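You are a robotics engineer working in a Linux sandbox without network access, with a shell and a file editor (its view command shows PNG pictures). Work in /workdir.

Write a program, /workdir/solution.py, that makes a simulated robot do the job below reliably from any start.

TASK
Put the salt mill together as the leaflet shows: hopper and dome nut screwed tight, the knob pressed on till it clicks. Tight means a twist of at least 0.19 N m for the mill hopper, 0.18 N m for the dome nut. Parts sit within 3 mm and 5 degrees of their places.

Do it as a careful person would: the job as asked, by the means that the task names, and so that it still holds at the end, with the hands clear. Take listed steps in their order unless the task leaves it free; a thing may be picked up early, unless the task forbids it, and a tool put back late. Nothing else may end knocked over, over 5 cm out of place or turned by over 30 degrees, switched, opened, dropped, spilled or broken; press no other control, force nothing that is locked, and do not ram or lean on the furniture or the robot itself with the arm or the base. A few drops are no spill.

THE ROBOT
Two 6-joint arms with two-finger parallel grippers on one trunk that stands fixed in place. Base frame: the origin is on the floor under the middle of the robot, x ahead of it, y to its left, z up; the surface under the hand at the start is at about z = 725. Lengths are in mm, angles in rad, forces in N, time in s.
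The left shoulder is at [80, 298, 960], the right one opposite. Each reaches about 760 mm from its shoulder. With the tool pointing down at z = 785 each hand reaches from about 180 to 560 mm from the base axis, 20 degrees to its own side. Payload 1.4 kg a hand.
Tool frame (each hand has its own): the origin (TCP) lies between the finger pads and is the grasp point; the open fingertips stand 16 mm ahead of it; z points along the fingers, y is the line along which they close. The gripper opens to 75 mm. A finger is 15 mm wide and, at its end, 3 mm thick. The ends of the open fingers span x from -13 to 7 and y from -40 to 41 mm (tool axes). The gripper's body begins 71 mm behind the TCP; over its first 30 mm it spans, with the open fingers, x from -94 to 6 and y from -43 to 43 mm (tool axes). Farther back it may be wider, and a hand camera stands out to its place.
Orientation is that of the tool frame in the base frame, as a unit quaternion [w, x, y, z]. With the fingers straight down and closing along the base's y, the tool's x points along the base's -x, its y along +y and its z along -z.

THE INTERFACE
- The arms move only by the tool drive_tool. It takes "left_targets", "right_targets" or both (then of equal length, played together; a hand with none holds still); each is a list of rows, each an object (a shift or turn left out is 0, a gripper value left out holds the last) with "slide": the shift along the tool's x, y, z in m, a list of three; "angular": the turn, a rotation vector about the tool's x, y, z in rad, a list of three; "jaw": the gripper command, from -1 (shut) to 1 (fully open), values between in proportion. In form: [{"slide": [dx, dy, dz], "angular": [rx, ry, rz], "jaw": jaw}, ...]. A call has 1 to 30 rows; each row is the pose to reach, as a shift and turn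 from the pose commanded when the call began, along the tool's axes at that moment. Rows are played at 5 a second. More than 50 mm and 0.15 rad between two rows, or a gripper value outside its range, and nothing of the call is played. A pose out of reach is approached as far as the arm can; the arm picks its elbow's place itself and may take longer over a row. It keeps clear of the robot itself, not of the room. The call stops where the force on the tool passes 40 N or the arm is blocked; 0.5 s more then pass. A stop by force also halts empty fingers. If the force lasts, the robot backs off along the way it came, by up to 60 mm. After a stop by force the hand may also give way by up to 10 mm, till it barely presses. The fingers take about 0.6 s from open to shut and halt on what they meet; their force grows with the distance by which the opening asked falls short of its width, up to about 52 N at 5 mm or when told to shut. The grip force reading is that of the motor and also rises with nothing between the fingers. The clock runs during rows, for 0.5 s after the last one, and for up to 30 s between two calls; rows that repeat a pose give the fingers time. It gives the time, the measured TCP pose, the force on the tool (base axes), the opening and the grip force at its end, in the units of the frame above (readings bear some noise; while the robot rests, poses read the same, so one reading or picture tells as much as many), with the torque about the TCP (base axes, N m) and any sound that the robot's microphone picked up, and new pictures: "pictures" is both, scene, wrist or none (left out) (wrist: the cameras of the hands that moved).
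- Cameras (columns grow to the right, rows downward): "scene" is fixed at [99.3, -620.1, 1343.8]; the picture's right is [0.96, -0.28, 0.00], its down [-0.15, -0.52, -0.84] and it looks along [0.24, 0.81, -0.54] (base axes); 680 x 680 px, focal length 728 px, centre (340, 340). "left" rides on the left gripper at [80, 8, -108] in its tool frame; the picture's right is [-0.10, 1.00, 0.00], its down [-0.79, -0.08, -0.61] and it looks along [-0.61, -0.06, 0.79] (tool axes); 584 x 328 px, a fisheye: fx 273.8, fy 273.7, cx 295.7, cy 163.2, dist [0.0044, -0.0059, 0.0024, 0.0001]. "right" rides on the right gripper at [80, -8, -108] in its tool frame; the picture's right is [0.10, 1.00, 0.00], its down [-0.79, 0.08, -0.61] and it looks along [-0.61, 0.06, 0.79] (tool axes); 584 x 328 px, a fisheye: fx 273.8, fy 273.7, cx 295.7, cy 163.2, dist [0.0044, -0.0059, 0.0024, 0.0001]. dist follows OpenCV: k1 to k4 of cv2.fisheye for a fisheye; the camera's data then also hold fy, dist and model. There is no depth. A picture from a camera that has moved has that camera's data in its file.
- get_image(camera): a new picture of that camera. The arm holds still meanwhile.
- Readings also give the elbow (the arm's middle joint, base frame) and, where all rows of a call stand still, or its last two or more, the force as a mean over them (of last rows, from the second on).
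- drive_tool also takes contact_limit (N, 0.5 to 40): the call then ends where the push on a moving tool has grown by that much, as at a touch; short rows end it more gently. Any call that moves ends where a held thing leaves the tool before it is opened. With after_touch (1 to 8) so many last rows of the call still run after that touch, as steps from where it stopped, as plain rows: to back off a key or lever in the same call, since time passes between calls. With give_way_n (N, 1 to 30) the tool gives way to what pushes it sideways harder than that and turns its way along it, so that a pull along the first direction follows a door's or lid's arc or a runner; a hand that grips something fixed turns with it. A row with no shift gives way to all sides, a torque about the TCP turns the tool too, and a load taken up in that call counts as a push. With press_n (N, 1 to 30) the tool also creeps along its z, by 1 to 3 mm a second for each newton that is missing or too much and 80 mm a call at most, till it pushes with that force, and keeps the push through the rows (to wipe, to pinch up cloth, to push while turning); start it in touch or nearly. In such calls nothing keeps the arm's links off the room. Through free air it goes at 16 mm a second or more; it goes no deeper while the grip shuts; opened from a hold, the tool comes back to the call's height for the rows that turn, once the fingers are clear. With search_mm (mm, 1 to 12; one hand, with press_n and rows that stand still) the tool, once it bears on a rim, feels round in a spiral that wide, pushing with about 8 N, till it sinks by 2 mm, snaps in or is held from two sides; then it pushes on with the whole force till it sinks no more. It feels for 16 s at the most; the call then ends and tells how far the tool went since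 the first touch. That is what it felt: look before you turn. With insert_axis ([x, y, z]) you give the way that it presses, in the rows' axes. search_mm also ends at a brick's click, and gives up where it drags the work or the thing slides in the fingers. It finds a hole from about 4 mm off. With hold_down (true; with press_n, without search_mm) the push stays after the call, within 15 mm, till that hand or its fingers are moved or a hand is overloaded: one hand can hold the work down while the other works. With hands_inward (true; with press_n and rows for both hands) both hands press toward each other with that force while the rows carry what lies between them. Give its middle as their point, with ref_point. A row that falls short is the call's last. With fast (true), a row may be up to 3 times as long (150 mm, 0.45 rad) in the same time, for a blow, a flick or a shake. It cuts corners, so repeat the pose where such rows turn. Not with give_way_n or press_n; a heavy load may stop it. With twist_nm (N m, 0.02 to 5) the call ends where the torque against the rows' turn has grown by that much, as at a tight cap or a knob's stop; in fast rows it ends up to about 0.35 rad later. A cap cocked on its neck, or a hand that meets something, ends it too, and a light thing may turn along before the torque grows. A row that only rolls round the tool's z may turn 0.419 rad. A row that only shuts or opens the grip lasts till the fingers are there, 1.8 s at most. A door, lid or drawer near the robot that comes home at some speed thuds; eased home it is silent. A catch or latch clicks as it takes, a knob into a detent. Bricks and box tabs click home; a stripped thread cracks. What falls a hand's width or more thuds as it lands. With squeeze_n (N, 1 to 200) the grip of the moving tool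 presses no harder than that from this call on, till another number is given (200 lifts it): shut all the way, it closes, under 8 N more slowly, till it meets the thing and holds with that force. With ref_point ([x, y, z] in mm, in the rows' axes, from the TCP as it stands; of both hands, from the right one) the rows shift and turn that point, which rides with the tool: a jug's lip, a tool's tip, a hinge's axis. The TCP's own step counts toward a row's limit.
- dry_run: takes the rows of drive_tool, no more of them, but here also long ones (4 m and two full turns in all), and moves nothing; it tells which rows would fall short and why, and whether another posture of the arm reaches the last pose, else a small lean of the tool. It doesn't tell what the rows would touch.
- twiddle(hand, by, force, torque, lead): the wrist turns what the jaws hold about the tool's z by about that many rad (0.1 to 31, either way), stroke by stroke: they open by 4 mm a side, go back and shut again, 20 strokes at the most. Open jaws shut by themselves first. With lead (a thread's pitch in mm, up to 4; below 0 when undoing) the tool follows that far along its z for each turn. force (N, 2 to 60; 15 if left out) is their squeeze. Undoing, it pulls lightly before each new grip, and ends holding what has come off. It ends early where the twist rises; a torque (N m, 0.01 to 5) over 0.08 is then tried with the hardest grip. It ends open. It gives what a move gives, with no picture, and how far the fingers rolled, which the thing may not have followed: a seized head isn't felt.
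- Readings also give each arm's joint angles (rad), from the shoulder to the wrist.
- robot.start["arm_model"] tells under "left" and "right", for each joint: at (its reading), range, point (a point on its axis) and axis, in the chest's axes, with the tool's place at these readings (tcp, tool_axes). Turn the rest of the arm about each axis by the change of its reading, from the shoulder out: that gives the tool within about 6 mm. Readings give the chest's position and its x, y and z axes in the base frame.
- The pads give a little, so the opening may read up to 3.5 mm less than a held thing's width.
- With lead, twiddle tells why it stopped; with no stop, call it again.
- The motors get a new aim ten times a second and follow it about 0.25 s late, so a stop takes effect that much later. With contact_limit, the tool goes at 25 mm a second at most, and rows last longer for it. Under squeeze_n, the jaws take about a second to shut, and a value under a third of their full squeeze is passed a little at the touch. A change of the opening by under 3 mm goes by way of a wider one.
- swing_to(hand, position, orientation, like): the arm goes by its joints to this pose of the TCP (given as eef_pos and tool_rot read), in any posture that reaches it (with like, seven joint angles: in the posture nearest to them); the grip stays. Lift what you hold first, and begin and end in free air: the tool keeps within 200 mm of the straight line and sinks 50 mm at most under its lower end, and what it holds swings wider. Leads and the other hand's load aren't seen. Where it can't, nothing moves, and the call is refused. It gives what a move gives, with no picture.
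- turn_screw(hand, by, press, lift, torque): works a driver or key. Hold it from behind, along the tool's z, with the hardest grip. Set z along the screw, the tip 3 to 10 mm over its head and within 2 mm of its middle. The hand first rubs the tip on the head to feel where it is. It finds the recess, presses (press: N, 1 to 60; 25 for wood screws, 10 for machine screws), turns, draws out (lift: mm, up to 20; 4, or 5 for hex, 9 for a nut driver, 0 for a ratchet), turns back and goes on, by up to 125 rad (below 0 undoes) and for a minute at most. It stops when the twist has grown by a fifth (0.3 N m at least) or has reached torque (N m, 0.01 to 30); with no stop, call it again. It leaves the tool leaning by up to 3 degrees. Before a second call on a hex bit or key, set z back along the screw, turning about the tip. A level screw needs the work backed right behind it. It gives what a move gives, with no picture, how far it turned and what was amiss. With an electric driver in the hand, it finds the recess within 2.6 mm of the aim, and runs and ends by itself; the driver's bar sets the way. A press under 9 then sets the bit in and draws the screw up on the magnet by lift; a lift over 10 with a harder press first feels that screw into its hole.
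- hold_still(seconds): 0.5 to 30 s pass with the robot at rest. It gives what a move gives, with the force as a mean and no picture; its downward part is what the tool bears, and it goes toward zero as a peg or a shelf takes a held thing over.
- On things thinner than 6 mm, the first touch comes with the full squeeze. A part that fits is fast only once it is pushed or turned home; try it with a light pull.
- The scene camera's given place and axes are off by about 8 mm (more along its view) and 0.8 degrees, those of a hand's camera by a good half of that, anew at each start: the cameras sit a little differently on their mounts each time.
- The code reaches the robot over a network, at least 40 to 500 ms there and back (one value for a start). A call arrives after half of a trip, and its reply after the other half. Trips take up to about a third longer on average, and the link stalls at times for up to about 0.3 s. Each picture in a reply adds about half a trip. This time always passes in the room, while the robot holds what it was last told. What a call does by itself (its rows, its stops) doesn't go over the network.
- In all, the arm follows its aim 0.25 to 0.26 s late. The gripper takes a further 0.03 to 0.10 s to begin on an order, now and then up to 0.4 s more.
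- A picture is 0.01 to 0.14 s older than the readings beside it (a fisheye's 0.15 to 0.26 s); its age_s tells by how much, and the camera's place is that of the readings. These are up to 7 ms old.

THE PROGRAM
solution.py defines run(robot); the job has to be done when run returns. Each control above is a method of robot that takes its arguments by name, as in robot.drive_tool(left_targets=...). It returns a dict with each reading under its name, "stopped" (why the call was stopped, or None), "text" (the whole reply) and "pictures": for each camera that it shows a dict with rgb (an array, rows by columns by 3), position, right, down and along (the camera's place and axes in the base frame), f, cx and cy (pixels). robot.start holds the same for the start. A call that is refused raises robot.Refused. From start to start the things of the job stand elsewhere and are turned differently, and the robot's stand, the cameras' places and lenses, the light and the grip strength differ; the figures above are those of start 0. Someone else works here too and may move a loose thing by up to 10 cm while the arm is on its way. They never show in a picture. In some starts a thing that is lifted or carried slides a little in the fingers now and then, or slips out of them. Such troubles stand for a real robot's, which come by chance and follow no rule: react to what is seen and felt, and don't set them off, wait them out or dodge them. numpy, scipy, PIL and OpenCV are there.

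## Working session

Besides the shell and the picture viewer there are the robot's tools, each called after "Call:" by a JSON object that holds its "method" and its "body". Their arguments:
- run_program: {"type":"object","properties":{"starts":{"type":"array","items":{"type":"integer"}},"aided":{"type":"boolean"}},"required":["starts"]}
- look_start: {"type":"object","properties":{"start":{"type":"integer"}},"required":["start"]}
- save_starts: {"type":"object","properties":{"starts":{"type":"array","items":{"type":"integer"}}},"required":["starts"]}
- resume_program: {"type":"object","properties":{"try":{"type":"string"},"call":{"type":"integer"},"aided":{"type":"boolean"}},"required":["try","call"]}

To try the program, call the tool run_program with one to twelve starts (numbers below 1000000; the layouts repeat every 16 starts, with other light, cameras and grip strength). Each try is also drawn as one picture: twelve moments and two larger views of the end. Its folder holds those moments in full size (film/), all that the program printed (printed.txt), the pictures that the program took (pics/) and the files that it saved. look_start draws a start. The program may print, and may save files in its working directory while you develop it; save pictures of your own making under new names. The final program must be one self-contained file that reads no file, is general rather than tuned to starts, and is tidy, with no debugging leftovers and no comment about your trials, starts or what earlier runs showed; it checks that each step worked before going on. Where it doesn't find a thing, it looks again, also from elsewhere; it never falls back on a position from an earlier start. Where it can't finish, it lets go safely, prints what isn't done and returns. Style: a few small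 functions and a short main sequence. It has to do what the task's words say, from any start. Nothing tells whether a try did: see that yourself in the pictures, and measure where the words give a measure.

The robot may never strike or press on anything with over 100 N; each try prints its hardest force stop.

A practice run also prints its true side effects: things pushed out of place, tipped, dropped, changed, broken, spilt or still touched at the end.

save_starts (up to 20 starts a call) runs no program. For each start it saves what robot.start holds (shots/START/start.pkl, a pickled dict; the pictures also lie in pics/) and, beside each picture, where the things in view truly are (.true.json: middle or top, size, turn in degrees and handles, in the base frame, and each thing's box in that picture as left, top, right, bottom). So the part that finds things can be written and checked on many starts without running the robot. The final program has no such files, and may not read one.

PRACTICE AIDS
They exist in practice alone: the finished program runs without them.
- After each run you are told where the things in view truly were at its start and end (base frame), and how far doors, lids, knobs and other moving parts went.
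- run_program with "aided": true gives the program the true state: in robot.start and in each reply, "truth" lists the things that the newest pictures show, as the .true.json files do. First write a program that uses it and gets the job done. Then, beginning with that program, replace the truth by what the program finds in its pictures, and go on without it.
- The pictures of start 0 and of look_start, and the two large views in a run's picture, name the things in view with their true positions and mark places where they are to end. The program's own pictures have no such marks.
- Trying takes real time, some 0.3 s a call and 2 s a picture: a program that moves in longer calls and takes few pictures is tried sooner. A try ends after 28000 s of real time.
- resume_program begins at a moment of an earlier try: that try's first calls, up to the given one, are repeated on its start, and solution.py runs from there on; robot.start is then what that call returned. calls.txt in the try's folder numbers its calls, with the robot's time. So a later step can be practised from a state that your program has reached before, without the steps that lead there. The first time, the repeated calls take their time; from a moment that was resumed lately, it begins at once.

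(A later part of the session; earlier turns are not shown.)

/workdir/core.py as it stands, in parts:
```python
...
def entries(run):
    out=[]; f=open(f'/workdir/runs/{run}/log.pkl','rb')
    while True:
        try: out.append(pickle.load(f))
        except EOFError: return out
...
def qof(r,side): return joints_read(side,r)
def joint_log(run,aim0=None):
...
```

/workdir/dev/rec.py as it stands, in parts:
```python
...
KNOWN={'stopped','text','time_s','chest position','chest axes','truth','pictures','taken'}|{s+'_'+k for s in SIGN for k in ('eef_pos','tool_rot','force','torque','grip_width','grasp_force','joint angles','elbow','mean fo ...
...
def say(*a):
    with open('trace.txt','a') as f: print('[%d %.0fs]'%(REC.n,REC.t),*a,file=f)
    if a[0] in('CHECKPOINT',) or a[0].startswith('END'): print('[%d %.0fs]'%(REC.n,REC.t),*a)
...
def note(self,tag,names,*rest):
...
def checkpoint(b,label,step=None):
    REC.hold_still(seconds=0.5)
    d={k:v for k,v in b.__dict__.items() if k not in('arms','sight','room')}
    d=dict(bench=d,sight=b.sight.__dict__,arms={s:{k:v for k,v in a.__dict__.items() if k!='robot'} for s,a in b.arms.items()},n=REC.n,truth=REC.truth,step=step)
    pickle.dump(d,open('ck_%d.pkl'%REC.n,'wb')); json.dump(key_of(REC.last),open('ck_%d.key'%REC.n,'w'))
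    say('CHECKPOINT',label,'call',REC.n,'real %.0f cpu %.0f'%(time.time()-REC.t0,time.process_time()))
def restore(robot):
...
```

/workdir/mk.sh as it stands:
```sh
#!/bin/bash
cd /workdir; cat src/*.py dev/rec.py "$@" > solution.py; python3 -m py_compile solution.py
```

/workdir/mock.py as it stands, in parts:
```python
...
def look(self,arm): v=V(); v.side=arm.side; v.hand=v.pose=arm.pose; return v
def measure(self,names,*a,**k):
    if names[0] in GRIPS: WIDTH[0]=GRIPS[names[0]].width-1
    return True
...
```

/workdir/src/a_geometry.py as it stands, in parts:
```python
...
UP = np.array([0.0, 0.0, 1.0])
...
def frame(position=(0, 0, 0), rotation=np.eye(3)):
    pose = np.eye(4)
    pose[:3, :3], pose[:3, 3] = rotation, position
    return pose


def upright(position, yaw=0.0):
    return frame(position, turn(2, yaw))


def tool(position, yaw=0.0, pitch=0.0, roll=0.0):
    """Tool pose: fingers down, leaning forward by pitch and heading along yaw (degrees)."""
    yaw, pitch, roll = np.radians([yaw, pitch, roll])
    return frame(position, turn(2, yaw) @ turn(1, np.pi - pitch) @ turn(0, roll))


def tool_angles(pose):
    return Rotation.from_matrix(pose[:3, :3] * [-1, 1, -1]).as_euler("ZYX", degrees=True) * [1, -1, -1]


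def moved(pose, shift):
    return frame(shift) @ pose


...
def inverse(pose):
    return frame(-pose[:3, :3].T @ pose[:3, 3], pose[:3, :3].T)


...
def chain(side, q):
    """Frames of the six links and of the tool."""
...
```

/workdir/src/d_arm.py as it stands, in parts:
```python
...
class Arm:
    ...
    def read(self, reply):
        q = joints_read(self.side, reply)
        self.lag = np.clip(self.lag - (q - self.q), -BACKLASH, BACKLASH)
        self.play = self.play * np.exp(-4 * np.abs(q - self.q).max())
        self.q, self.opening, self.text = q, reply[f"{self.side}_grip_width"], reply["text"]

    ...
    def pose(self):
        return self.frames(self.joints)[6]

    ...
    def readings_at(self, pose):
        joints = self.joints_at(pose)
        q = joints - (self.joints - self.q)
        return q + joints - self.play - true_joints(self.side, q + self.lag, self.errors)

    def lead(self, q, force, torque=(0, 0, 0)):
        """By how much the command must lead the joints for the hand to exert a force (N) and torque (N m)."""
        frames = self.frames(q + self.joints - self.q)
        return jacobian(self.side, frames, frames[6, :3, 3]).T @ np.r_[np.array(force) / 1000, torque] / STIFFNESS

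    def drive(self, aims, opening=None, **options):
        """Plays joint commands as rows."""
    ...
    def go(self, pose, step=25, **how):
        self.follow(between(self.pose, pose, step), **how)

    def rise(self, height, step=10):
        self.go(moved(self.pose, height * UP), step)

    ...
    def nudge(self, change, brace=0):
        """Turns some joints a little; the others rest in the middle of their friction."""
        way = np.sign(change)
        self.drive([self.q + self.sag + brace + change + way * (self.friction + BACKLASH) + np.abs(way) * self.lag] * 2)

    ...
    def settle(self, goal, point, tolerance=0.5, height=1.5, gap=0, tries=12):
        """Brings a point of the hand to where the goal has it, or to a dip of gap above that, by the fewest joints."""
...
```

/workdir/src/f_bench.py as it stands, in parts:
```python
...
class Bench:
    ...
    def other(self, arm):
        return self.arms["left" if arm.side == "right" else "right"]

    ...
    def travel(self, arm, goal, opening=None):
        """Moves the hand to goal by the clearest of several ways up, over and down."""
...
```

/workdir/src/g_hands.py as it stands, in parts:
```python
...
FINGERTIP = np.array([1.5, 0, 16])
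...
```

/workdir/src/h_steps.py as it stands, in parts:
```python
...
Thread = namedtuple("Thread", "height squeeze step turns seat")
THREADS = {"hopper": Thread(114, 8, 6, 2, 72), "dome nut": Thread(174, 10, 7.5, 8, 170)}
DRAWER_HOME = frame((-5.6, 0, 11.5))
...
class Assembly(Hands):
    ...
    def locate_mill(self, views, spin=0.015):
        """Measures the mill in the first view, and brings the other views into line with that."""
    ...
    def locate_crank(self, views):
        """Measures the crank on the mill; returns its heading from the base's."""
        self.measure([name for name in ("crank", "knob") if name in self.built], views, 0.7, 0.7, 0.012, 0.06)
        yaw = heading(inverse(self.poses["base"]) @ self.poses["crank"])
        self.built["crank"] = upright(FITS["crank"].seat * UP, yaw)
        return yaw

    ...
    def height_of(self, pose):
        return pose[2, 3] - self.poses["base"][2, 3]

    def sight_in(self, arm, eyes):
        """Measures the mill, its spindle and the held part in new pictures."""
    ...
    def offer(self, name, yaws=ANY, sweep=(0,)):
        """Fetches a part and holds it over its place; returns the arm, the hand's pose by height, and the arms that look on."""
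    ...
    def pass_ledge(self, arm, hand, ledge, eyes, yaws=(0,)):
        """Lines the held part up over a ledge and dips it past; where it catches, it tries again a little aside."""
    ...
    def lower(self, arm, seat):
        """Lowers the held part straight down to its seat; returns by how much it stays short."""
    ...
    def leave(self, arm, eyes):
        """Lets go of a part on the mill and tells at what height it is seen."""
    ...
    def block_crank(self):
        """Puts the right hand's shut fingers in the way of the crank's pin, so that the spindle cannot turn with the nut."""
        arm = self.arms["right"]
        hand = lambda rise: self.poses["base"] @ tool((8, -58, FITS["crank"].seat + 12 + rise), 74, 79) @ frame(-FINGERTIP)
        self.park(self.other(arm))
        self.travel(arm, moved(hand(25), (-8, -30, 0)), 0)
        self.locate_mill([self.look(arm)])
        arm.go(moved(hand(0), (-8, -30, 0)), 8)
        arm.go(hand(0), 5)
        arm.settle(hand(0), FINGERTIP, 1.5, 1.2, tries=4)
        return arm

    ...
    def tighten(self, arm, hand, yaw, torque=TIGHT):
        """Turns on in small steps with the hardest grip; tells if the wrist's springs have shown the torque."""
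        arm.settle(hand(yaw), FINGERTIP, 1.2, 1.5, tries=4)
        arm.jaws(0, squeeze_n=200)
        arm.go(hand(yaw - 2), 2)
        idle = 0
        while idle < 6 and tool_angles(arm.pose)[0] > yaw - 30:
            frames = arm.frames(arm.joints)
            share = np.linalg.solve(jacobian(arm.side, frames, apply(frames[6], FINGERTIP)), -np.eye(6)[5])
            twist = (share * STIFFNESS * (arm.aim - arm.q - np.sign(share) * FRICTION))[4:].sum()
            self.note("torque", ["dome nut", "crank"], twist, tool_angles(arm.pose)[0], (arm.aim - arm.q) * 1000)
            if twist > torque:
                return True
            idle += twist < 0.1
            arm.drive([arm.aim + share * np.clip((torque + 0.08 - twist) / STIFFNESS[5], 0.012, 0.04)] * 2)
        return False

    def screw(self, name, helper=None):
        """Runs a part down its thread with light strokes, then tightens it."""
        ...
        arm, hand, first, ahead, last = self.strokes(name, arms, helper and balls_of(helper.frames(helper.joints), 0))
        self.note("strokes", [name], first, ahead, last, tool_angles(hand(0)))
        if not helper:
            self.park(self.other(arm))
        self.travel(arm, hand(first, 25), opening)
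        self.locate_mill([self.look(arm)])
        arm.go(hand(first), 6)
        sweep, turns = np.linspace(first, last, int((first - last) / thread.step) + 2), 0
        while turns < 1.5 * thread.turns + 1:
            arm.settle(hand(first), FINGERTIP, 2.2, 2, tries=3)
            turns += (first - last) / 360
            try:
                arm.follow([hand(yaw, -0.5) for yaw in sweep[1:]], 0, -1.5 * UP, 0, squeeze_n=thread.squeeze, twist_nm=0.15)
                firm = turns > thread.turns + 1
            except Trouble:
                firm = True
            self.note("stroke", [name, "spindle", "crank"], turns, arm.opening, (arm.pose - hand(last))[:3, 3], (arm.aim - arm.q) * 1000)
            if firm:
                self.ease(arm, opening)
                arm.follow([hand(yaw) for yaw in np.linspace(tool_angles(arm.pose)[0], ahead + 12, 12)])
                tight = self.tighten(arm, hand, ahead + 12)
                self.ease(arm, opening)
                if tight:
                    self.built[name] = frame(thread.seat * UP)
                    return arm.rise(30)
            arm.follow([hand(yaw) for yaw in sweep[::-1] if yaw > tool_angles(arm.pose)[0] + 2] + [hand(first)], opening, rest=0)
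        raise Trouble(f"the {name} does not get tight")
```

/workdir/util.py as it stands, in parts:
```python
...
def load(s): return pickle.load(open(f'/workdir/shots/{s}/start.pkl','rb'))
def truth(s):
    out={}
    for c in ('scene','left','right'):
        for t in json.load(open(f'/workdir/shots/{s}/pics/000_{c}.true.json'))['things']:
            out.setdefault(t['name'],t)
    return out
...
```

```bash
cd /workdir && cat runs/019_start3/trace.txt | tr -s ' ' | cut -c1-230 | head -60; cat > t.py <<'EOF'
from core import *
D=pickle.load(open('runs/018_start3/ck_680.pkl','rb'))
L=joint_log('019_start3',{s:a['aim'] for s,a in D['arms'].items()})
last=[l for l in L if l['side']=='right'][-1]
print(last['n'],'aim',chain('right',last['aims'][-1])[6][:3,3],(last['aims'][-1]-last['q'])*1000)
for e in entries('019_start3'):
    if e['kind']=='call' and 'right_eef_pos' in e['reply'] and e['n']>=last['n'] and e['n']%4==0 and e['n']<770:
        r=e['reply']; print(e['n'],r['right_eef_pos'],((last['aims'][-1]-qof(r,'right'))*1000).round(0),r['right_force'])
EOF
python3 t.py
```

```text
[680 1365s] restored /workdir/runs/018_start3/ck_680.key 0.7999999999999545
[683 1374s] measure base 8 q0.60 d [-2.7 5.6 0.2] r [ 0. -0. -0.] at [465.5 16.8 725.2] 3 sup [20] true([473.0, 23.0] y-86.0 t0 z725.0)
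[687 1382s] stop at [472.8 -55.3 900. ]
[687 1382s] strokes ['dome nut'] 35.1 -34.9 -104.9 [0.0, 20.0, -0.0] true([473.0, 23.0] y-63.0 t0 z902.0)
[689 1389s] measure base 8 q0.48 d [ 1.9 -3.7 -0.9] r [ 0. 0. -1.3] at [467.4 13.1 724.1] 2 sup [72] true([473.0, 23.0] y-86.0 t0 z725.0)
[693 1402s] stroke ['dome nut', 'spindle', 'crank'] 0.389 25.2 [-2.7, -2.0, -1.5] [-5.1, 43.1, -39.1, 34.0, -11.7, -47.3] true([474.0, 24.0] y159.0 t0 z902.0) true([474.0, 24.0] y163.0 t0 z787.0) true([482.0, -10.0] y-76.0 t8 z877
[697 1420s] stroke ['dome nut', 'spindle', 'crank'] 0.8 24.9 [-1.0, -1.3, -5.8] [-6.6, 11.4, 2.6, 6.0, -10.1, -21.3] true([475.0, 23.0] y18.0 t1 z901.0) true([474.0, 24.0] y149.0 t1 z787.0) true([483.0, -10.0] y-77.0 t1 z883.0)
[700 1435s] stroke ['dome nut', 'spindle', 'crank'] 1.2 24.9 [-0.9, -2.0, -4.9] [-3.4, 13.3, -1.0, 9.1, -12.8, -20.1] true([475.0, 23.0] y-120.0 t1 z901.0) true([474.0, 24.0] y147.0 t1 z787.0) true([482.0, -10.0] y-78.0 t1 z883.0)
[705 1453s] stroke ['dome nut', 'spindle', 'crank'] 1.6 24.5 [-0.7, -2.2, -5.6] [-4.6, 20.1, -13.6, 26.7, -12.8, -38.4] true([476.0, 24.0] y105.0 t1 z901.0) true([475.0, 24.0] y146.0 t1 z787.0) true([482.0, -10.0] y-79.0 t1 z883.0
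[707 1468s] stroke ['dome nut', 'spindle', 'crank'] 1.9 24.1 [-2.6, -3.0, -1.4] [-3.4, 46.3, -43.6, 42.1, -4.2, -37.2] true([475.0, 24.0] y-33.0 t0 z900.0) true([474.0, 24.0] y148.0 t0 z787.0) true([482.0, -9.0] y-78.0 t0 z884.0)
[710 1482s] stroke ['dome nut', 'spindle', 'crank'] 2.3 24.0 [-2.9, -4.0, -0.6] [-4.0, 39.4, -31.3, 35.5, -1.2, -42.8] true([474.0, 23.0] y-170.0 t0 z900.0) true([474.0, 23.0] y149.0 t0 z787.0) true([482.0, -10.0] y-77.0 t0 z884.0
[714 1500s] stroke ['dome nut', 'spindle', 'crank'] 2.7 24.0 [-1.2, -3.5, -1.4] [-2.9, 15.0, 12.7, 6.1, -9.9, -23.9] true([476.0, 22.0] y54.0 t1 z899.0) true([475.0, 23.0] y147.0 t1 z787.0) true([482.0, -11.0] y-79.0 t1 z883.0)
[719 1517s] stroke ['dome nut', 'spindle', 'crank'] 3.1 23.8 [-3.0, -4.1, -0.9] [-6.1, 36.2, -18.9, 30.8, -10.4, -48.4] true([474.0, 22.0] y-79.0 t0 z899.0) true([474.0, 22.0] y150.0 t0 z787.0) true([481.0, -11.0] y-77.0 t1 z883.0
[721 1531s] stroke ['dome nut', 'spindle', 'crank'] 3.5 23.7 [-2.7, -4.0, 0.1] [-4.1, 42.9, -27.7, 36.4, -8.2, -44.3] true([474.0, 22.0] y145.0 t0 z899.0) true([474.0, 22.0] y149.0 t0 z787.0) true([482.0, -11.0] y-77.0 t1 z883.0)
[723 1546s] stroke ['dome nut', 'spindle', 'crank'] 3.9 24.2 [-2.8, -4.1, 0.3] [-3.9, 37.8, -20.6, 27.6, -4.5, -23.1] true([474.0, 22.0] y9.0 t0 z898.0) true([474.0, 23.0] y148.0 t0 z787.0) true([482.0, -11.0] y-77.0 t1 z883.0)
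[725 1559s] stroke ['dome nut', 'spindle', 'crank'] 4.3 23.6 [-2.4, -3.5, -2.4] [-3.6, 35.2, -22.9, 31.3, -8.3, -27.8] true([475.0, 23.0] y-126.0 t0 z898.0) true([474.0, 23.0] y148.0 t0 z787.0) true([482.0, -10.0] y-77.0 t1 z883.0
[727 1573s] stroke ['dome nut', 'spindle', 'crank'] 4.7 23.6 [-2.4, -2.8, 0.7] [-1.9, 37.7, -19.2, 25.7, -7.8, -33.7] true([474.0, 23.0] y100.0 t0 z898.0) true([474.0, 24.0] y150.0 t0 z787.0) true([481.0, -10.0] y-78.0 t1 z883.0)
[729 1587s] stroke ['dome nut', 'spindle', 'crank'] 5.1 23.8 [-2.4, -3.1, 0.1] [-4.0, 32.1, -10.4, 19.1, -11.7, -25.5] true([474.0, 23.0] y-36.0 t1 z897.0) true([474.0, 23.0] y149.0 t1 z787.0) true([482.0, -10.0] y-78.0 t1 z883.0)
[731 1601s] stroke ['dome nut', 'spindle', 'crank'] 5.4 23.9 [-2.2, -3.1, -1.6] [-3.4, 32.3, -14.0, 27.5, -11.9, -44.7] true([474.0, 23.0] y-170.0 t1 z897.0) true([474.0, 23.0] y148.0 t1 z787.0) true([482.0, -11.0] y-78.0 t1 z883.
[733 1613s] STOPPED stopped in row 10 (left hand): the torque grew by the amount asked; the commanded pose is now the measured one
[734 1614s] stroke ['dome nut', 'spindle', 'crank'] 5.8 23.8 [-4.7, -4.0, -3.5] [0.4, -0.2, 0.2, -1.2, -1.4, -10.2] true([476.0, 24.0] y144.0 t1 z897.0) true([475.0, 24.0] y150.0 t1 z787.0) true([483.0, -10.0] y-79.0 t2 z884.0)
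[740 1624s] torque ['dome nut', 'crank'] 0.025 -24.7 [-2.5, -7.1, 0.9, -20.8, -11.8, -13.6] true([474.0, 24.0] y142.0 t0 z897.0) true([481.0, -9.0] y-79.0 t0 z884.0)
[741 1626s] torque ['dome nut', 'crank'] 0.017 -27.1 [-3.6, -8.7, 3.9, -22.6, -13.0, -12.3] true([474.0, 24.0] y140.0 t0 z897.0) true([481.0, -9.0] y-78.0 t0 z884.0)
[742 1627s] torque ['dome nut', 'crank'] 0.039 -29.2 [-3.1, -10.2, 6.8, -25.3, -13.2, -14.6] true([475.0, 24.0] y138.0 t0 z897.0) true([481.0, -9.0] y-79.0 t0 z884.0)
[743 1628s] torque ['dome nut', 'crank'] 0.064 -31.2 [-4.0, -11.1, 8.4, -25.8, -15.0, -16.5] true([475.0, 24.0] y136.0 t0 z897.0) true([481.0, -9.0] y-79.0 t0 z884.0)
[744 1630s] torque ['dome nut', 'crank'] 0.019 -33.4 [-3.7, -11.8, 9.7, -27.2, -13.4, -12.4] true([475.0, 24.0] y133.0 t0 z897.0) true([481.0, -10.0] y-79.0 t0 z884.0)
[745 1631s] torque ['dome nut', 'crank'] 0.039 -35.6 [-4.7, -9.2, 4.9, -23.1, -15.0, -13.8] true([474.0, 24.0] y131.0 t0 z897.0) true([481.0, -10.0] y-79.0 t0 z884.0)
[750 1647s] stroke ['dome nut', 'spindle', 'crank'] 6.2 25.2 [-2.3, -3.0, 1.9] [-2.9, 35.6, -10.3, 21.5, -10.7, -43.5] true([474.0, 22.0] y-8.0 t1 z896.0) true([474.0, 23.0] y146.0 t1 z787.0) true([480.0, -11.0] y-81.0 t1 z883.0)
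[752 1661s] stroke ['dome nut', 'spindle', 'crank'] 6.6 26.1 [-2.8, -3.0, -0.1] [-3.1, 45.6, -33.7, 36.4, -9.6, -41.7] true([474.0, 23.0] y-147.0 t0 z896.0) true([474.0, 23.0] y68.0 t0 z787.0) true([442.0, 12.0] y-162.0 t1 z883.0)
[754 1674s] stroke ['dome nut', 'spindle', 'crank'] 7.0 25.3 [-2.4, -2.7, 0.5] [-3.0, 32.8, -6.6, 17.8, -11.9, -40.1] true([474.0, 24.0] y72.0 t0 z896.0) true([474.0, 24.0] y-37.0 t0 z787.0) true([473.0, 58.0] y93.0 t0 z884.0)
[756 1686s] stroke ['dome nut', 'spindle', 'crank'] 7.4 25.1 [-2.6, -2.2, 0.0] [-1.9, 42.8, -27.8, 31.6, -10.8, -45.4] true([474.0, 24.0] y-68.0 t0 z896.0) true([474.0, 24.0] y-146.0 t0 z787.0) true([507.0, 14.0] y-17.0 t0 z884.0)
[758 1702s] STOPPED stopped in row 21 (left hand): the torque grew by the amount asked; the commanded pose is now the measured one
[759 1704s] stroke ['dome nut', 'spindle', 'crank'] 7.8 24.4 [-1.9, -1.5, -1.3] [-0.2, -0.4, 0.2, 0.3, -0.3, -6.1] true([475.0, 24.0] y152.0 t1 z896.0) true([475.0, 24.0] y148.0 t1 z787.0) true([480.0, -10.0] y-82.0 t1 z884.0)
[767 1717s] torque ['dome nut', 'crank'] 0.027 -24.8 [-4.4, 13.4, -1.6, 7.4, -14.0, -13.0] true([475.0, 24.0] y150.0 t0 z896.0) true([478.0, -10.0] y-84.0 t0 z884.0)
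[768 1718s] torque ['dome nut', 'crank'] 0.089 -26.8 [-5.8, 12.4, 1.1, 5.2, -16.8, -18.3] true([475.0, 23.0] y148.0 t1 z896.0) true([477.0, -11.0] y-86.0 t1 z883.0)
[769 1719s] torque ['dome nut', 'crank'] 0.023 -28.7 [-2.8, 10.6, 3.7, 3.5, -10.2, -14.0] true([475.0, 24.0] y146.0 t1 z896.0) true([476.0, -10.0] y-89.0 t1 z884.0)
[770 1721s] torque ['dome nut', 'crank'] 0.008 -31.2 [-4.3, 9.6, 5.7, 1.5, -12.0, -11.8] true([475.0, 24.0] y143.0 t1 z896.0) true([474.0, -10.0] y-91.0 t1 z884.0)
[771 1722s] torque ['dome nut', 'crank'] 0.083 -33.2 [-5.7, 8.5, 8.0, -0.3, -16.1, -18.0] true([475.0, 23.0] y141.0 t1 z896.0) true([473.0, -11.0] y-93.0 t1 z883.0)
[772 1723s] torque ['dome nut', 'crank'] 0.016 -35.4 [-6.3, 8.1, 8.8, -1.0, -14.4, -11.7] true([475.0, 23.0] y139.0 t1 z896.0) true([472.0, -11.0] y-95.0 t1 z883.0)
[777 1739s] stroke ['dome nut', 'spindle', 'crank'] 8.2 23.7 [-3.9, -3.8, -0.4] [-5.2, 34.5, -16.7, 17.6, 0.5, -22.5] true([473.0, 24.0] y9.0 t0 z896.0) true([473.0, 24.0] y6.0 t0 z787.0) true([449.0, 48.0] y135.0 t0 z884.0)
[781 1757s] stroke ['dome nut', 'spindle', 'crank'] 8.6 23.7 [-3.0, -3.4, 1.1] [-4.1, 36.1, -13.4, 16.0, -6.4, -19.6] true([474.0, 24.0] y-127.0 t0 z896.0) true([474.0, 24.0] y-130.0 t0 z787.0) true([508.0, 23.0] y-1.0 t0 z884.0)
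[783 1772s] stroke ['dome nut', 'spindle', 'crank'] 8.9 23.9 [-2.0, -2.9, 2.1] [-2.0, 35.9, -13.4, 21.4, -7.7, -41.4] true([475.0, 23.0] y100.0 t0 z896.0) true([474.0, 24.0] y96.0 t0 z787.0) true([451.0, -1.0] y-134.0 t0 z884.0)
[785 1786s] stroke ['dome nut', 'spindle', 'crank'] 9.3 23.9 [-1.3, -2.5, 0.0] [-2.1, 15.8, 17.2, 3.3, -12.3, -44.1] true([475.0, 24.0] y-35.0 t1 z896.0) true([475.0, 24.0] y-39.0 t1 z787.0) true([475.0, 58.0] y90.0 t1 z884.0)
[794 1801s] torque ['dome nut', 'crank'] 0.019 -24.6 [-3.9, 23.3, -15.7, 17.8, -10.3, -13.5] true([474.0, 24.0] y-38.0 t0 z896.0) true([475.0, 58.0] y88.0 t0 z884.0)
[795 1803s] torque ['dome nut', 'crank'] 0.036 -26.8 [-5.0, 21.1, -12.0, 15.0, -12.0, -14.6] true([474.0, 24.0] y-41.0 t0 z896.0) true([477.0, 58.0] y85.0 t0 z884.0)
[796 1804s] torque ['dome nut', 'crank'] 0.068 -28.8 [-5.4, 19.8, -9.5, 12.5, -13.1, -17.5] true([474.0, 24.0] y-43.0 t0 z896.0) true([478.0, 58.0] y83.0 t0 z884.0)
[797 1805s] torque ['dome nut', 'crank'] 0.074 -30.8 [-5.6, 19.4, -8.1, 12.1, -13.3, -18.0] true([474.0, 24.0] y-45.0 t0 z896.0) true([479.0, 57.0] y81.0 t0 z884.0)
[798 1807s] torque ['dome nut', 'crank'] 0.074 -32.7 [-6.0, 18.7, -7.0, 10.5, -13.1, -18.1] true([474.0, 24.0] y-46.0 t0 z896.0) true([480.0, 57.0] y79.0 t0 z884.0)
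[799 1808s] torque ['dome nut', 'crank'] 0.071 -34.7 [-6.2, 18.4, -6.6, 10.3, -13.1, -17.8] true([474.0, 24.0] y-48.0 t0 z896.0) true([481.0, 57.0] y77.0 t0 z884.0)
[807 1827s] stroke ['dome nut', 'spindle', 'crank'] 9.7 25.4 [-1.3, -3.1, 1.1] [-6.9, 32.0, -11.6, 22.4, -10.8, -48.4] true([475.0, 23.0] y173.0 t1 z896.0) true([475.0, 23.0] y169.0 t1 z787.0) true([491.0, -7.0] y-62.0 t1 z883.0)
[814 1839s] torque ['dome nut', 'crank'] 0.011 -24.7 [2.4, 21.7, -0.9, -11.0, -7.6, -13.6] true([474.0, 25.0] y170.0 t0 z896.0) true([489.0, -6.0] y-64.0 t0 z884.0)
[815 1840s] torque ['dome nut', 'crank'] 0.051 -26.9 [0.8, 19.9, 2.4, -14.1, -11.1, -16.5] true([474.0, 24.0] y168.0 t0 z896.0) true([488.0, -7.0] y-66.0 t0 z884.0)
[816 1842s] torque ['dome nut', 'crank'] 0.005 -29.4 [-0.4, 18.1, 5.9, -17.1, -12.0, -11.5] true([474.0, 24.0] y165.0 t0 z896.0) true([486.0, -8.0] y-69.0 t0 z884.0)
[817 1843s] torque ['dome nut', 'crank'] 0.043 -31.6 [-1.5, 17.0, 8.2, -18.7, -15.1, -14.3] true([474.0, 24.0] y163.0 t0 z896.0) true([485.0, -8.0] y-71.0 t0 z884.0)
[818 1844s] torque ['dome nut', 'crank'] 0.007 -34.0 [-1.5, 16.9, 8.7, -18.3, -16.3, -10.1] true([474.0, 23.0] y161.0 t0 z896.0) true([484.0, -9.0] y-73.0 t0 z884.0)
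[819 1846s] torque ['dome nut', 'crank'] 0.024 -36.2 [-0.5, 16.3, 9.7, -19.3, -15.9, -12.0] true([474.0, 23.0] y159.0 t0 z896.0) true([483.0, -9.0] y-75.0 t0 z884.0)
[827 1864s] stroke ['dome nut', 'spindle', 'crank'] 10.1 23.9 [-2.4, -3.5, 0.1] [-4.7, 35.6, -18.5, 24.0, -8.8, -45.8] true([474.0, 24.0] y10.0 t0 z896.0) true([474.0, 24.0] y7.0 t0 z787.0) true([450.0, 47.0] y136.0 t0 z884.0)
[833 1875s] torque ['dome nut', 'crank'] 0.076 -24.5 [-5.0, -25.3, 15.0, -13.3, -14.4, -17.8] true([473.0, 25.0] y1.0 t1 z896.0) true([452.0, 52.0] y127.0 t1 z883.0)
[834 1876s] torque ['dome nut', 'crank'] 0.06 -26.6 [-6.0, -24.3, 13.5, -12.7, -14.1, -16.3] true([472.0, 25.0] y-1.0 t1 z896.0) true([453.0, 52.0] y125.0 t1 z883.0)
[835 1878s] torque ['dome nut', 'crank'] 0.058 -28.7 [-6.5, -24.5, 13.7, -12.3, -14.7, -15.9] true([472.0, 24.0] y-3.0 t1 z896.0) true([454.0, 53.0] y123.0 t1 z883.0)
687 aim [472.2  -42.74 919.93] [  7.82 -17.44   2.55 -26.03  -2.16  17.5 ]
688 [472.8, -46.4, 910.4] [  7. -16.   4. -26.  -3.  17.] [-0.2, 0.1, -1.6]
692 [472.9, -46.0, 910.9] [  6. -16.   4. -26.  -2.  17.] [-0.2, -0.3, -0.8]
696 [473.1, -45.4, 911.4] [  5. -15.   5. -24.  -3.  16.] [-0.1, 0.0, -1.5]
700 [471.9, -44.4, 912.9] [  4. -15.   7. -22.   7.  11.] [-0.7, -0.6, 0.4]
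704 [472.1, -44.3, 913.3] [  4. -15.   8. -22.   7.  10.] [0.4, -1.5, 0.5]
708 [471.8, -43.9, 914.4] [  4. -13.   9. -21.  10.   9.] [-1.1, -0.4, 0.1]
712 [472.0, -43.8, 914.8] [  3. -13.   9. -21.  10.   9.] [-0.4, -1.1, 0.3]
716 [472.0, -43.2, 915.2] [  2. -13.  10. -19.  10.   9.] [-0.3, 0.5, 0.8]
720 [472.2, -43.2, 915.4] [  2. -13.  10. -18.   9.   9.] [0.0, 0.5, 0.4]
724 [472.5, -43.1, 916.1] [  2. -12.  11. -18.   9.   9.] [-0.7, 0.1, 0.7]
728 [472.8, -43.1, 916.5] [  2. -11.  11. -15.   8.   9.] [0.1, 0.3, 0.2]
732 [473.0, -42.9, 916.7] [  2. -11.  11. -15.   8.   9.] [0.0, 1.1, -0.9]
736 [471.6, -42.4, 917.2] [  2. -11.  11. -15.  17.   9.] [0.2, -0.2, -0.5]
740 [471.6, -42.4, 917.3] [  2. -11.  11. -15.  17.   9.] [-0.1, -1.0, -0.3]
744 [471.6, -42.4, 917.3] [  2. -11.  11. -16.  17.   8.] [-0.5, -0.4, -0.6]
748 [471.6, -42.4, 917.3] [  2. -11.  11. -15.  17.   9.] [-0.3, -0.1, -0.2]
752 [471.4, -42.3, 917.5] [  2. -11.  11. -16.  19.   8.] [0.0, 0.6, -0.9]
756 [471.5, -42.4, 917.4] [  2. -11.  11. -15.  17.   9.] [-1.0, -0.1, 0.2]
760 [469.0, -41.8, 918.3] [  2. -11.  11. -16.  33.   8.] [0.1, -1.4, -0.8]
764 [469.0, -41.8, 918.3] [  2. -11.  11. -16.  33.   8.] [-0.2, -0.2, -0.8]
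768 [468.9, -41.6, 918.6] [  2. -11.  11. -14.  35.   9.] [0.3, 0.1, -1.0]
```

```bash
cd /workdir && ls runs; cat runs/014_start3/trace.txt | tr -s ' ' | cut -c1-260 | tail -32; ls runs/014_start3 runs/019_start3; cat runs/019_start3/printed.txt | tail
```

```text
002_start10
003_start0
004_start0
004_start3
005_start0
005_start3
006_start0
007_start0
008_start0
009_start0
009_start6
009_start9
010_start0
010_start1
010_start2
010_start3
011_start3
012_start3
013_start3
014_start3
015_start3
015_start5
016_start3
016_start5
017_start3
018_start3
019_start3
[414 939s] sunk ['lid'] [-0.5, -0.0, 3.1] 0 true([469.0, 26.0] y-82.0 t3 z906.0)
[415 941s] sunk ['lid'] [-5.0, 4.3, 3.6] 0 true([474.0, 21.0] y-82.0 t4 z905.0)
[416 946s] sunk ['lid'] [-3.6, 2.2, 3.4] 1.5 true([472.0, 24.0] y-83.0 t4 z905.0)
[417 952s] sunk ['lid'] [-2.7, 2.6, 3.5] 3.0 true([472.0, 24.0] y-82.0 t5 z905.0)
[418 957s] sunk ['lid'] [-3.1, 3.5, 2.4] 4.5 true([472.0, 23.0] y-82.0 t4 z905.0)
[418 957s] short ['lid'] 61.6 true([472.0, 23.0] y-82.0 t4 z905.0)
[422 962s] measure lid 1 q0.18 d [-0.7 0.5 3.6] r [-0.3 1.1 0. ] at [462.2 15.2 912.5] 32 sup [214] true([468.0, 26.0] y-106.0 t84 z824.0)
[422 962s] height ['lid'] 183.6 true([468.0, 26.0] y-106.0 t84 z824.0)
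[423 964s] CHECKPOINT lid call 423 real 214 cpu 12
[423 964s] Traceback (most recent call last):
 File "solution.py", line 1440, in run
 try: main(REC)
 ~~~~^^^^^
 File "solution.py", line 1449, in main
 b.stack('collar'); checkpoint(b,'collar',10)
 ~~~~~~~^^^^^^^^^^
 File "solution.py", line 1324, in stack
 arm, hand, watchers = self.offer(name)
 ~~~~~~~~~~^^^^^^
 File "solution.py", line 1299, in offer
 arm, goal = self.fetch(name, spun(upright(spot + fits.seat * UP, heading(self.poses["base"])), yaws), fits.over - fits.seat,
 ~~~~~~~~~~^^^^^^^^^^^^^^^^^^^^^^^^^^^^^^^^^^^^^^^^^^^^^^^^^^^^^^^^^^^^^^^^^^^^^^^^^^^^^^^^^^^^^^^^^^^^^^^^^^^^^^
 [(ELBOW_ROOM, self.poses["base"])], sweep)
 ^^^^^^^^^^^^^^^^^^^^^^^^^^^^^^^^^^^^^^^^^^
 File "solution.py", line 1133, in fetch
 self.set_aside(name, keep_free, [moved(goal, (hover - 30) * UP) for goal in goals], sweep)
 ~~~~~~~~~~~~~~^^^^^^^^^^^^^^^^^^^^^^^^^^^^^^^^^^^^^^^^^^^^^^^^^^^^^^^^^^^^^^^^^^^^^^^^^^^^
 File "solution.py", line 1114, in set_aside
 raise Trouble(f"there is no way to move the {name}")
<run_path>.Trouble: there is no way to move the collar

[423 964s] END real 226 cpu 23
runs/014_start3:
calls.txt
ck_390.key
ck_390.pkl
ck_423.key
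ck_423.pkl
film
film.png
log.pkl
pics
printed.txt
solution.py
trace.txt

runs/019_start3:
calls.txt
film
film.png
log.pkl
pics
printed.txt
solution.py
trace.txt
    try: main(REC)
         ~~~~^^^^^
  File "solution.py", line 1549, in main
    b.screw('dome nut',helper)
    ~~~~~~~^^^^^^^^^^^^^^^^^^^
  File "solution.py", line 1476, in screw
    raise Trouble(f"the {name} does not get tight")
<run_path>.Trouble: the dome nut does not get tight

[990 2179s] END real 1820 cpu 10
```

```bash
cd /workdir && cat runs/014_start3/trace.txt | tr -s ' ' | cut -c1-220 | head -24; echo; cat runs/013_start3/trace.txt | tr -s ' ' | cut -c1-220 | tail -22; for r in 010_start0 010_start1 010_start2 010_start3 015_start3 015_start5 016_start3 016_start5 017_start3; do echo $r; grep -h 'real' runs/$r/printed.txt | tail -12; done
```

```text
[365 847s] restored /workdir/runs/013_start3/ck_365.key 0.8000000000000682
[368 852s] strokes ['hopper'] 24.7 -35.3 -95.3 [0.0, 25.0, -0.0] true([473.0, 23.0] y-124.0 t0 z797.0)
[374 869s] STOPPED stopped in row 3 (left hand): the torque grew by the amount asked; the commanded pose is now the measured one
[375 870s] stroke ['hopper'] 57.2 true([473.0, 23.0] y-126.0 t0 z797.0)
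[383 882s] torque [] 0.339 -25.6 [-7.6, -4.0, 8.0, -11.2, -44.9, -98.0] [-6.7, -24.2, 19.3, -19.4, -24.1, -42.2]
[384 884s] torque [] 0.342 -26.4 [-7.7, -3.9, 7.7, -10.6, -45.2, -97.9] [-7.2, -22.4, 15.6, -15.7, -25.7, -41.9]
[385 885s] torque [] 0.326 -27.1 [-7.8, -3.4, 6.9, -9.6, -45.4, -97.9] [-6.8, -21.7, 14.2, -13.8, -24.3, -40.9]
[386 886s] torque [] 0.372 -27.5 [-7.8, -3.2, 6.3, -8.9, -45.5, -97.8] [-7.2, -23.4, 17.3, -17.2, -25.3, -45.1]
[390 892s] CHECKPOINT hopper tight call 390 real 71 cpu 3
[392 899s] measure lid 1 q0.61 d [ 0. -0.1 -0.3] r [-0. -0. -0.] at [ 353.4 -101.6 724.3] -0 sup [56] true([363.0, -94.0] y-114.0 t0 z725.0)
[398 907s] grip lid 1 q0.63 d [ 1. -0.5 -0.1] r [1.2 0.4 0. ] at [ 354.6 -101.8 724. ] 0 sup [25] true([363.0, -93.0] y-114.0 t0 z725.0)
[402 919s] measure base 5 q0.58 d [0.5 0.4 0.8] r [-0. 0. 0.2] at [466.2 13.2 725.5] 2 sup [156] true([473.0, 23.0] y-86.0 t0 z725.0)
[402 919s] measure spindle 1 q0.53 d [-0.2 -0.1 0.2] r [-0.8 -1.1 -0. ] at [467.1 12.9 792.4] -13 sup [156] true([474.0, 23.0] y-103.0 t0 z787.0)
[402 919s] grip lid 1 q0.76 d [-0.5 0.5 -0.2] r [ 1.2 1.5 -0. ] at [467. 14.4 910.1] 33 sup [156] true([474.0, 25.0] y-82.0 t0 z911.0)
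[407 928s] offered ['lid'] [1.6, -2.6, 2.1] true([470.0, 27.0] y-82.0 t3 z909.0)
[408 928s] measure base 5 q0.59 d [ 0.2 0.1 -0.2] r [-0. -0. 0.1] at [466.4 13.2 725.3] 2 sup [178] true([473.0, 23.0] y-86.0 t0 z725.0)
[408 928s] measure spindle 1 q0.55 d [-0.3 0.7 0.1] r [-0.3 -1.1 -0. ] at [467.1 13.7 792.2] -12 sup [178] true([474.0, 23.0] y-103.0 t0 z787.0)
[408 928s] grip lid 1 q0.70 d [ 0. 0.1 -0.1] r [ 0.3 -0.2 -0. ] at [464.6 16. 909.4] 32 sup [178] true([470.0, 27.0] y-82.0 t3 z909.0)
[413 937s] offered ['lid'] [2.3, -2.4, -0.0] true([467.0, 28.0] y-82.0 t2 z910.0)
[414 939s] sunk ['lid'] [-0.5, -0.0, 3.1] 0 true([469.0, 26.0] y-82.0 t3 z906.0)
[415 941s] sunk ['lid'] [-5.0, 4.3, 3.6] 0 true([474.0, 21.0] y-82.0 t4 z905.0)
[416 946s] sunk ['lid'] [-3.6, 2.2, 3.4] 1.5 true([472.0, 24.0] y-83.0 t4 z905.0)
[417 952s] sunk ['lid'] [-2.7, 2.6, 3.5] 3.0 true([472.0, 24.0] y-82.0 t5 z905.0)
[418 957s] sunk ['lid'] [-3.1, 3.5, 2.4] 4.5 true([472.0, 23.0] y-82.0 t4 z905.0)

[328 759s] w [-5.9 4.8 -3.7] tz -0.06 rep 0.10 lead [ -7. 28. -3. 12. -20. -22.] yaw -55/-55 [ -1.4 -0.8 115.7] hopper([473.0, 23.0] y17.0 t0 z802.0)
[329 762s] w [-19.9 13.8 -8.4] tz 0.45 rep 0.12 lead [ -9. 22. 7. 3. -19. -17.] yaw -95/-95 [ -1.4 -1. 116.2] hopper([473.0, 23.0] y-23.0 t0 z801.0)
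[336 775s] grip 57.4 hopper([473.0, 23.0] y-23.0 t0 z801.0)
[337 779s] w [-3.9 2.9 -3. ] tz -0.07 rep 0.12 lead [ -4. -15. 24. -18. -13. -15.] yaw -15/-15 [ -1.3 0.1 116. ] hopper([473.0, 23.0] y-63.0 t0 z801.0)
[338 782s] w [-2.8 2.6 -2.5] tz -0.05 rep 0.08 lead [ -6. 29. -7. 13. -20. -19.] yaw -55/-55 [ -1.4 -0. 115.9] hopper([473.0, 23.0] y-103.0 t0 z801.0)
[339 784s] w [11.9 -7.1 2.8] tz -0.38 rep 0.09 lead [ -5. 35. -21. 24. -13. -18.] yaw -95/-95 [ -1.1 -0. 115.5] hopper([473.0, 23.0] y-143.0 t0 z800.0)
[346 798s] grip 56.8 hopper([473.0, 23.0] y-143.0 t0 z800.0)
[347 801s] w [ 6.1 -5.9 0.7] tz 0.08 rep 0.12 lead [ 3. -7. 15. -6. -14. -14.] yaw -15/-15 [ 0.1 -0.3 117.7] hopper([473.0, 23.0] y177.0 t0 z800.0)
[348 804s] w [ 4.6 -3.5 0.1] tz -0.15 rep 0.14 lead [ -1. 35. -13. 22. -15. -22.] yaw -55/-55 [ -0.7 -1.6 117.5] hopper([473.0, 23.0] y138.0 t0 z800.0)
[349 807s] w [-2.9 2.6 -2.7] tz 0.05 rep 0.15 lead [ -7. 31. -6. 14. -13. -16.] yaw -95/-95 [ -1.1 -1.4 117.1] hopper([473.0, 23.0] y97.0 t0 z799.0)
[353 816s] grip 57.0 hopper([473.0, 23.0] y97.0 t0 z799.0)
[354 820s] w [11.4 -8.2 2.9] tz 0.14 rep 0.10 lead [ -5. -5. 11. 3. -15. -15.] yaw -15/-15 [ 1.3 -0.8 117.7] hopper([473.0, 23.0] y57.0 t0 z799.0)
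[355 823s] w [ 1.1 0.3 -0.8] tz -0.12 rep 0.12 lead [ -8. 33. -8. 24. -13. -22.] yaw -55/-55 [ 0.4 -2.8 117.6] hopper([473.0, 23.0] y17.0 t0 z799.0)
[356 826s] w [-7.1 5.4 -3.7] tz 0.09 rep 0.12 lead [ -7. 28. -2. 15. -5. -22.] yaw -95/-95 [ -1.3 -3.2 117. ] hopper([473.0, 23.0] y-23.0 t0 z798.0)
[360 835s] grip 56.9 hopper([473.0, 23.0] y-23.0 t0 z798.0)
[361 840s] w [ 2.3 -1.5 -0.5] tz 0.04 rep 0.11 lead [ -5. -10. 21. -5. -15. -14.] yaw -15/-15 [ 1.5 -0.9 117.9] hopper([473.0, 23.0] y-64.0 t0 z798.0)
[362 842s] w [-7.7 6.1 -4. ] tz -0.01 rep 0.10 lead [ -7. 28. 1. 16. -15. -20.] yaw -55/-55 [ 0.7 -2.7 117.9] hopper([473.0, 23.0] y-104.0 t0 z798.0)
[363 845s] STOPPED stopped in row 8 (left hand): the torque grew by the amount asked; the commanded pose is now the measured one
[363 845s] EXTRA stopped in row 8 (left hand) the torque grew by the amount asked; the commanded pose is now the measured one
[364 846s] stop stopped in row 8 (left hand): the torque grew by the amount asked; the commanded pose is now the measured one hopper([473.0, 23.0] y-138.0 t0 z797.0)
[365 848s] CHECKPOINT strokes call 365 real 427 cpu 10
[365 848s] END real 427 cpu 10
010_start0
[40 90s] END real 142 cpu 13
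010_start1
[51 139s] CHECKPOINT survey call 51 real 236 cpu 40
[67 170s] END real 280 cpu 42
010_start2
[51 139s] CHECKPOINT survey call 51 real 237 cpu 45
[72 178s] END real 289 cpu 48
010_start3
[51 144s] CHECKPOINT survey call 51 real 235 cpu 38
[109 236s] END real 395 cpu 43
015_start3
[206 246s] END real 283 cpu 2
015_start5
[206 230s] END real 272 cpu 3
016_start3
[126 207s] END real 251 cpu 6
016_start5
[121 192s] END real 236 cpu 6
017_start3
[478 1027s] CHECKPOINT lid call 478 real 306 cpu 23
[580 1178s] CHECKPOINT collar call 580 real 665 cpu 35
[626 1277s] CHECKPOINT crank on tip call 626 real 862 cpu 46
[626 1277s] END real 862 cpu 46
```

```bash
cd /workdir && python3 - <<'EOF'
import re
p='src/h_steps.py'; s=open(p).read()
s=s.replace('Thread(174, 10, 7.5, 8, 170)','Thread(174, 10, 7.5, 6, 171)')
s=s.replace('FITS["crank"].seat + 12 + rise), 74, 79)','FITS["crank"].seat + 6 + rise), 74, 79)').replace('tool((8, -58,','tool((8, -55,')
s=s.replace('''        self.travel(arm, moved(hand(25), (-8, -30, 0)), 0)
        self.locate_mill([self.look(arm)])
        arm.go(moved(hand(0), (-8, -30, 0)), 8)
        arm.go(hand(0), 5)
        arm.settle(hand(0), FINGERTIP, 1.5, 1.2, tries=4)
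''','''        self.travel(arm, moved(hand(25), (-9, -33, 0)), 0)
        self.locate_mill([self.look(arm)])
        arm.go(moved(hand(0), (-9, -33, 0)), 8)
        arm.go(hand(0), 5)
        arm.settle(hand(0), FINGERTIP, 1.5, 1.2, tries=4)
        arm.nudge(np.zeros(6))
''')
s=s.replace('> yaw - 30:','> yaw - 42:').replace('ahead + 12','ahead + 20')
s=s.replace('while turns < 1.5 * thread.turns + 1:','while turns < thread.turns + 2.5:').replace('firm = turns > thread.turns + 1','firm = turns > thread.turns + 0.5')
s=s.replace('''(arm.aim - arm.q) * 1000)
            if twist''','''(arm.aim - arm.q) * 1000, (self.other(arm).aim - self.other(arm).q) * 1000)
            if twist''')
s=s.replace('''(arm.pose - hand(last))[:3, 3], (arm.aim - arm.q) * 1000)''','''(arm.pose - hand(last))[:3, 3], self.other(arm).pose[:3, 3])''')
open(p,'w').write(s)
EOF
cat > dev/x9.py <<'EOF'
def texts(arm):
    extra=[l for l in arm.text.split('\n') if l.split(':')[0] not in KNOWN and 'joints allow' not in l]
    if extra: say('   TEXT',extra)
def main(robot):
    b,k=restore(robot)
    if isinstance(b.built,list):
        b.poses['base']=upright(b.poses['base'][:3,3],np.radians(3.5))
        H={'base':0,'burr ring':72,'spindle':62,'hopper':72,'lid':121,'collar':150,'crank':159,'dome nut':177}
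        b.built={n:(DRAWER_HOME if n=='drawer' else upright(H[n]*UP,np.radians(3)*(n=='crank'))) for n in b.built}
    if k<=12:
        helper=b.block_crank()
        say('   stop at',helper.pose[:3,3])
        try: b.screw('dome nut',helper)
        except Trouble as e: say('   TROUBLE',e)
        helper.go(moved(helper.pose,(-10,-35,0)),8)
        b.built['crank']=upright(159*UP,np.radians(REC.truth['mill crank']['yaw']))
        b.built['dome nut']=frame(171*UP)
        views=[b.look(a) for a in (b.arms['left'],helper)]
        b.locate_mill(views); b.locate_crank(views); b.measure(['dome nut'],views,0.6,2,0.01)
        helper.rise(40)
        checkpoint(b,'screwed',14)
    arm,hand,eyes=b.offer('knob')
    say('   arm',arm.side,tool_angles(arm.pose),[tool_angles(e.pose) for e in eyes])
    try: b.pass_ledge(arm,hand,178,eyes)
    except Trouble: checkpoint(b,'knob not on',14); return
    b.lower(arm,164)
    b.sight_in(arm,eyes)
    rest=arm.pose
    for force in range(4,41,4):
        q=arm.readings_at(moved(rest,(0,0,arm.pose[2,3]-rest[2,3]))); lead=arm.lead(q,-force*UP)
        try: arm.drive([q+arm.sag+lead+np.clip(lead,-arm.friction,arm.friction)]*2)
        except Trouble: break
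        b.note('press',['knob','crank','base','lid'],force,b.height_of(arm.pose@arm.grip),(arm.pose-rest)[:3,3],REC.last[arm.side+'_force'])
        texts(arm)
        if 'click' in arm.text: break
    arm.drive(list(np.linspace(arm.aim,arm.q+arm.sag,5)[1:]))
    b.sight_in(arm,eyes)
    checkpoint(b,'pressed',15)
    for yaw in (-6,-12):
        pivot=frame(b.poses['base'][:3,3])
        arm.go(pivot@upright((0,0,0),np.radians(-6))@inverse(pivot)@arm.pose,2)
        b.note('swung',['knob','crank','spindle','dome nut'])
    b.built['crank']=upright(159*UP,np.radians(REC.truth['mill crank']['yaw']))
    b.poses['crank']=b.poses['base']@b.built['crank']
    b.note('height',['knob','crank','spindle'],b.leave(arm,eyes))
    checkpoint(b,'knob',16)
EOF
./mk.sh dev/x9.py && python3 mock.py runs/018_start3/ck_680 && cat /tmp/mock/trace.txt | tr -s ' ' | cut -c1-150 | tail -25
```

```text
[828 1741s] CHECKPOINT screwed call 828 real 3 cpu 4
[856 1805s] CHECKPOINT pressed call 856 real 5 cpu 6
[862 1812s] CHECKPOINT knob call 862 real 5 cpu 6
[862 1812s] END real 5 cpu 6
[846 1790s] TEXT ['']
[847 1792s] press ['knob', 'crank', 'base', 'lid'] 12 44.8 [-32.1, 15.4, -116.3] [0, 0, 0] true([326.0, -189.0] y-23.0 t0 z725.0) true([507.0, 27.0] y
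[847 1792s] TEXT ['']
[848 1793s] press ['knob', 'crank', 'base', 'lid'] 16 -28.6 [-48.5, 25.2, -189.7] [0, 0, 0] true([326.0, -189.0] y-23.0 t0 z725.0) true([507.0, 27.0] 
[848 1793s] TEXT ['']
[849 1795s] press ['knob', 'crank', 'base', 'lid'] 20 -114.4 [-69.6, 37.3, -275.5] [0, 0, 0] true([326.0, -189.0] y-23.0 t0 z725.0) true([507.0, 27.0]
[849 1795s] TEXT ['']
[850 1796s] press ['knob', 'crank', 'base', 'lid'] 24 -214.1 [-105.1, 57.0, -375.3] [0, 0, 0] true([326.0, -189.0] y-23.0 t0 z725.0) true([507.0, 27.0
[850 1796s] TEXT ['']
[851 1798s] press ['knob', 'crank', 'base', 'lid'] 28 -322.8 [-136.5, 76.0, -484.2] [0, 0, 0] true([326.0, -189.0] y-23.0 t0 z725.0) true([507.0, 27.0
[851 1798s] TEXT ['']
[852 1800s] press ['knob', 'crank', 'base', 'lid'] 32 -270.4 [-16.6, -10.5, -431.7] [0, 0, 0] true([326.0, -189.0] y-23.0 t0 z725.0) true([507.0, 27.0
[852 1800s] TEXT ['']
[853 1802s] press ['knob', 'crank', 'base', 'lid'] 36 -309.5 [-69.1, 23.3, -470.5] [0, 0, 0] true([326.0, -189.0] y-23.0 t0 z725.0) true([507.0, 27.0]
[853 1802s] TEXT ['']
[854 1803s] press ['knob', 'crank', 'base', 'lid'] 40 -273.2 [-26.2, -9.5, -434.3] [0, 0, 0] true([326.0, -189.0] y-23.0 t0 z725.0) true([507.0, 27.0]
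[854 1803s] TEXT ['']
[855 1805s] watcher [] [0.0, 0.0, 0.0] 0.5 0
[856 1805s] CHECKPOINT pressed call 856 real 5 cpu 6
[857 1806s] swung ['knob', 'crank', 'spindle', 'dome nut'] true([326.0, -189.0] y-23.0 t0 z725.0) true([507.0, 27.0] y8.0 t2 z881.0) true([473.0, 23.0
[858 1808s] swung ['knob', 'crank', 'spindle', 'dome nut'] true([326.0, -189.0] y-23.0 t0 z725.0) true([507.0, 27.0] y8.0 t2 z881.0) true([473.0, 23.0
[861 1812s] watcher [] [0.0, 0.0, 0.0] 0.5 0
[861 1812s] height ['knob', 'crank', 'spindle'] 164.0 true([326.0, -189.0] y-23.0 t0 z725.0) true([507.0, 27.0] y8.0 t2 z881.0) true([473.0, 23.0] y-1
[862 1812s] CHECKPOINT knob call 862 real 5 cpu 6
[862 1812s] END real 5 cpu 6
```

Call:
{"method": "resume_program", "body": {"try": "018_start3", "call": 680, "aided": true}}

```text
start 3: the program ran to its end; ended at 2015 s after 305 calls; force stops 0; side effects: none; picture: runs/020_start3/film.png
truly, at the start (base frame, mm): mill drawer middle [377.0, 130.0, 746.0], turned -90.0 degrees; burr ring middle [521.0, 164.0, 735.0], turned -93.0 degrees; mill spindle middle [442.0, 223.0, 791.0], turned -79.0 degrees; hopper lid middle [363.0, -94.0, 737.0], turned -114.0 degrees; thrust collar middle [537.0, -201.0, 729.0], turned -24.0 degrees; mill crank middle [426.0, -209.0, 735.0], turned 19.0 degrees; mill hopper middle [354.0, 215.0, 752.0], turned 5.0 degrees; dome nut middle [304.0, 60.0, 735.0], turned -65.0 degrees; crank knob middle [326.0, -189.0, 742.0], turned -23.0 degrees; ale bottle middle [415.0, 440.0, 828.0], turned -82.0 degrees; handle end cap middle [330.0, 395.0, 734.0], turned -90.0 degrees; ale bottle middle [415.0, 340.0, 828.0], turned -104.0 degrees; ale bottle middle [520.0, 440.0, 828.0], turned -70.0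 degrees; ale bottle middle [520.0, 340.0, 828.0], turned -95.0 degrees; caddy base middle [465.0, 615.0, 736.0], turned -90.0 degrees; salt mill base middle [500.0, 5.0, 766.0], turned -90.0 degrees
truly, at the end (base frame, mm): mill drawer middle [456.0, 24.0, 758.0], turned -86.0 degrees; mill spindle middle [475.0, 23.0, 848.0], turned 130.0 degrees; hopper lid middle [474.0, 23.0, 858.0], turned -82.0 degrees; thrust collar middle [474.0, 22.0, 880.0], turned -136.0 degrees; mill crank middle [471.0, -12.0, 893.0], turned -95.0 degrees; mill hopper middle [474.0, 24.0, 825.0], turned -128.0 degrees; dome nut middle [474.0, 21.0, 906.0], turned 64.0 degrees; crank knob middle [468.0, -48.0, 905.0], turned -17.0 degrees; salt mill base middle [474.0, 24.0, 766.0], turned -86.0 degrees; leaflet middle [676.0, -2.0, 830.0], turned -92.0 degrees; serving bowl middle [735.0, -165.0, 1105.0], turned 90.0 degrees; spindle rest middle [440.0, 224.0, 733.0], turned -79.0 degrees; ale bottle middle [415.0, 340.0, 828.0], turned -104.0 degrees; ale bottle middle [520.0, 340.0, 828.0], turned -95.0 degrees; potato middle [849.0, 44.0, 1072.0], turned 113.0 degrees
[925 1914s] CHECKPOINT screwed call 925 real 1522 cpu 10
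[977 2002s] CHECKPOINT pressed call 977 real 1721 cpu 20
[985 2015s] CHECKPOINT knob call 985 real 1747 cpu 21
[985 2015s] END real 1747 cpu 21
```

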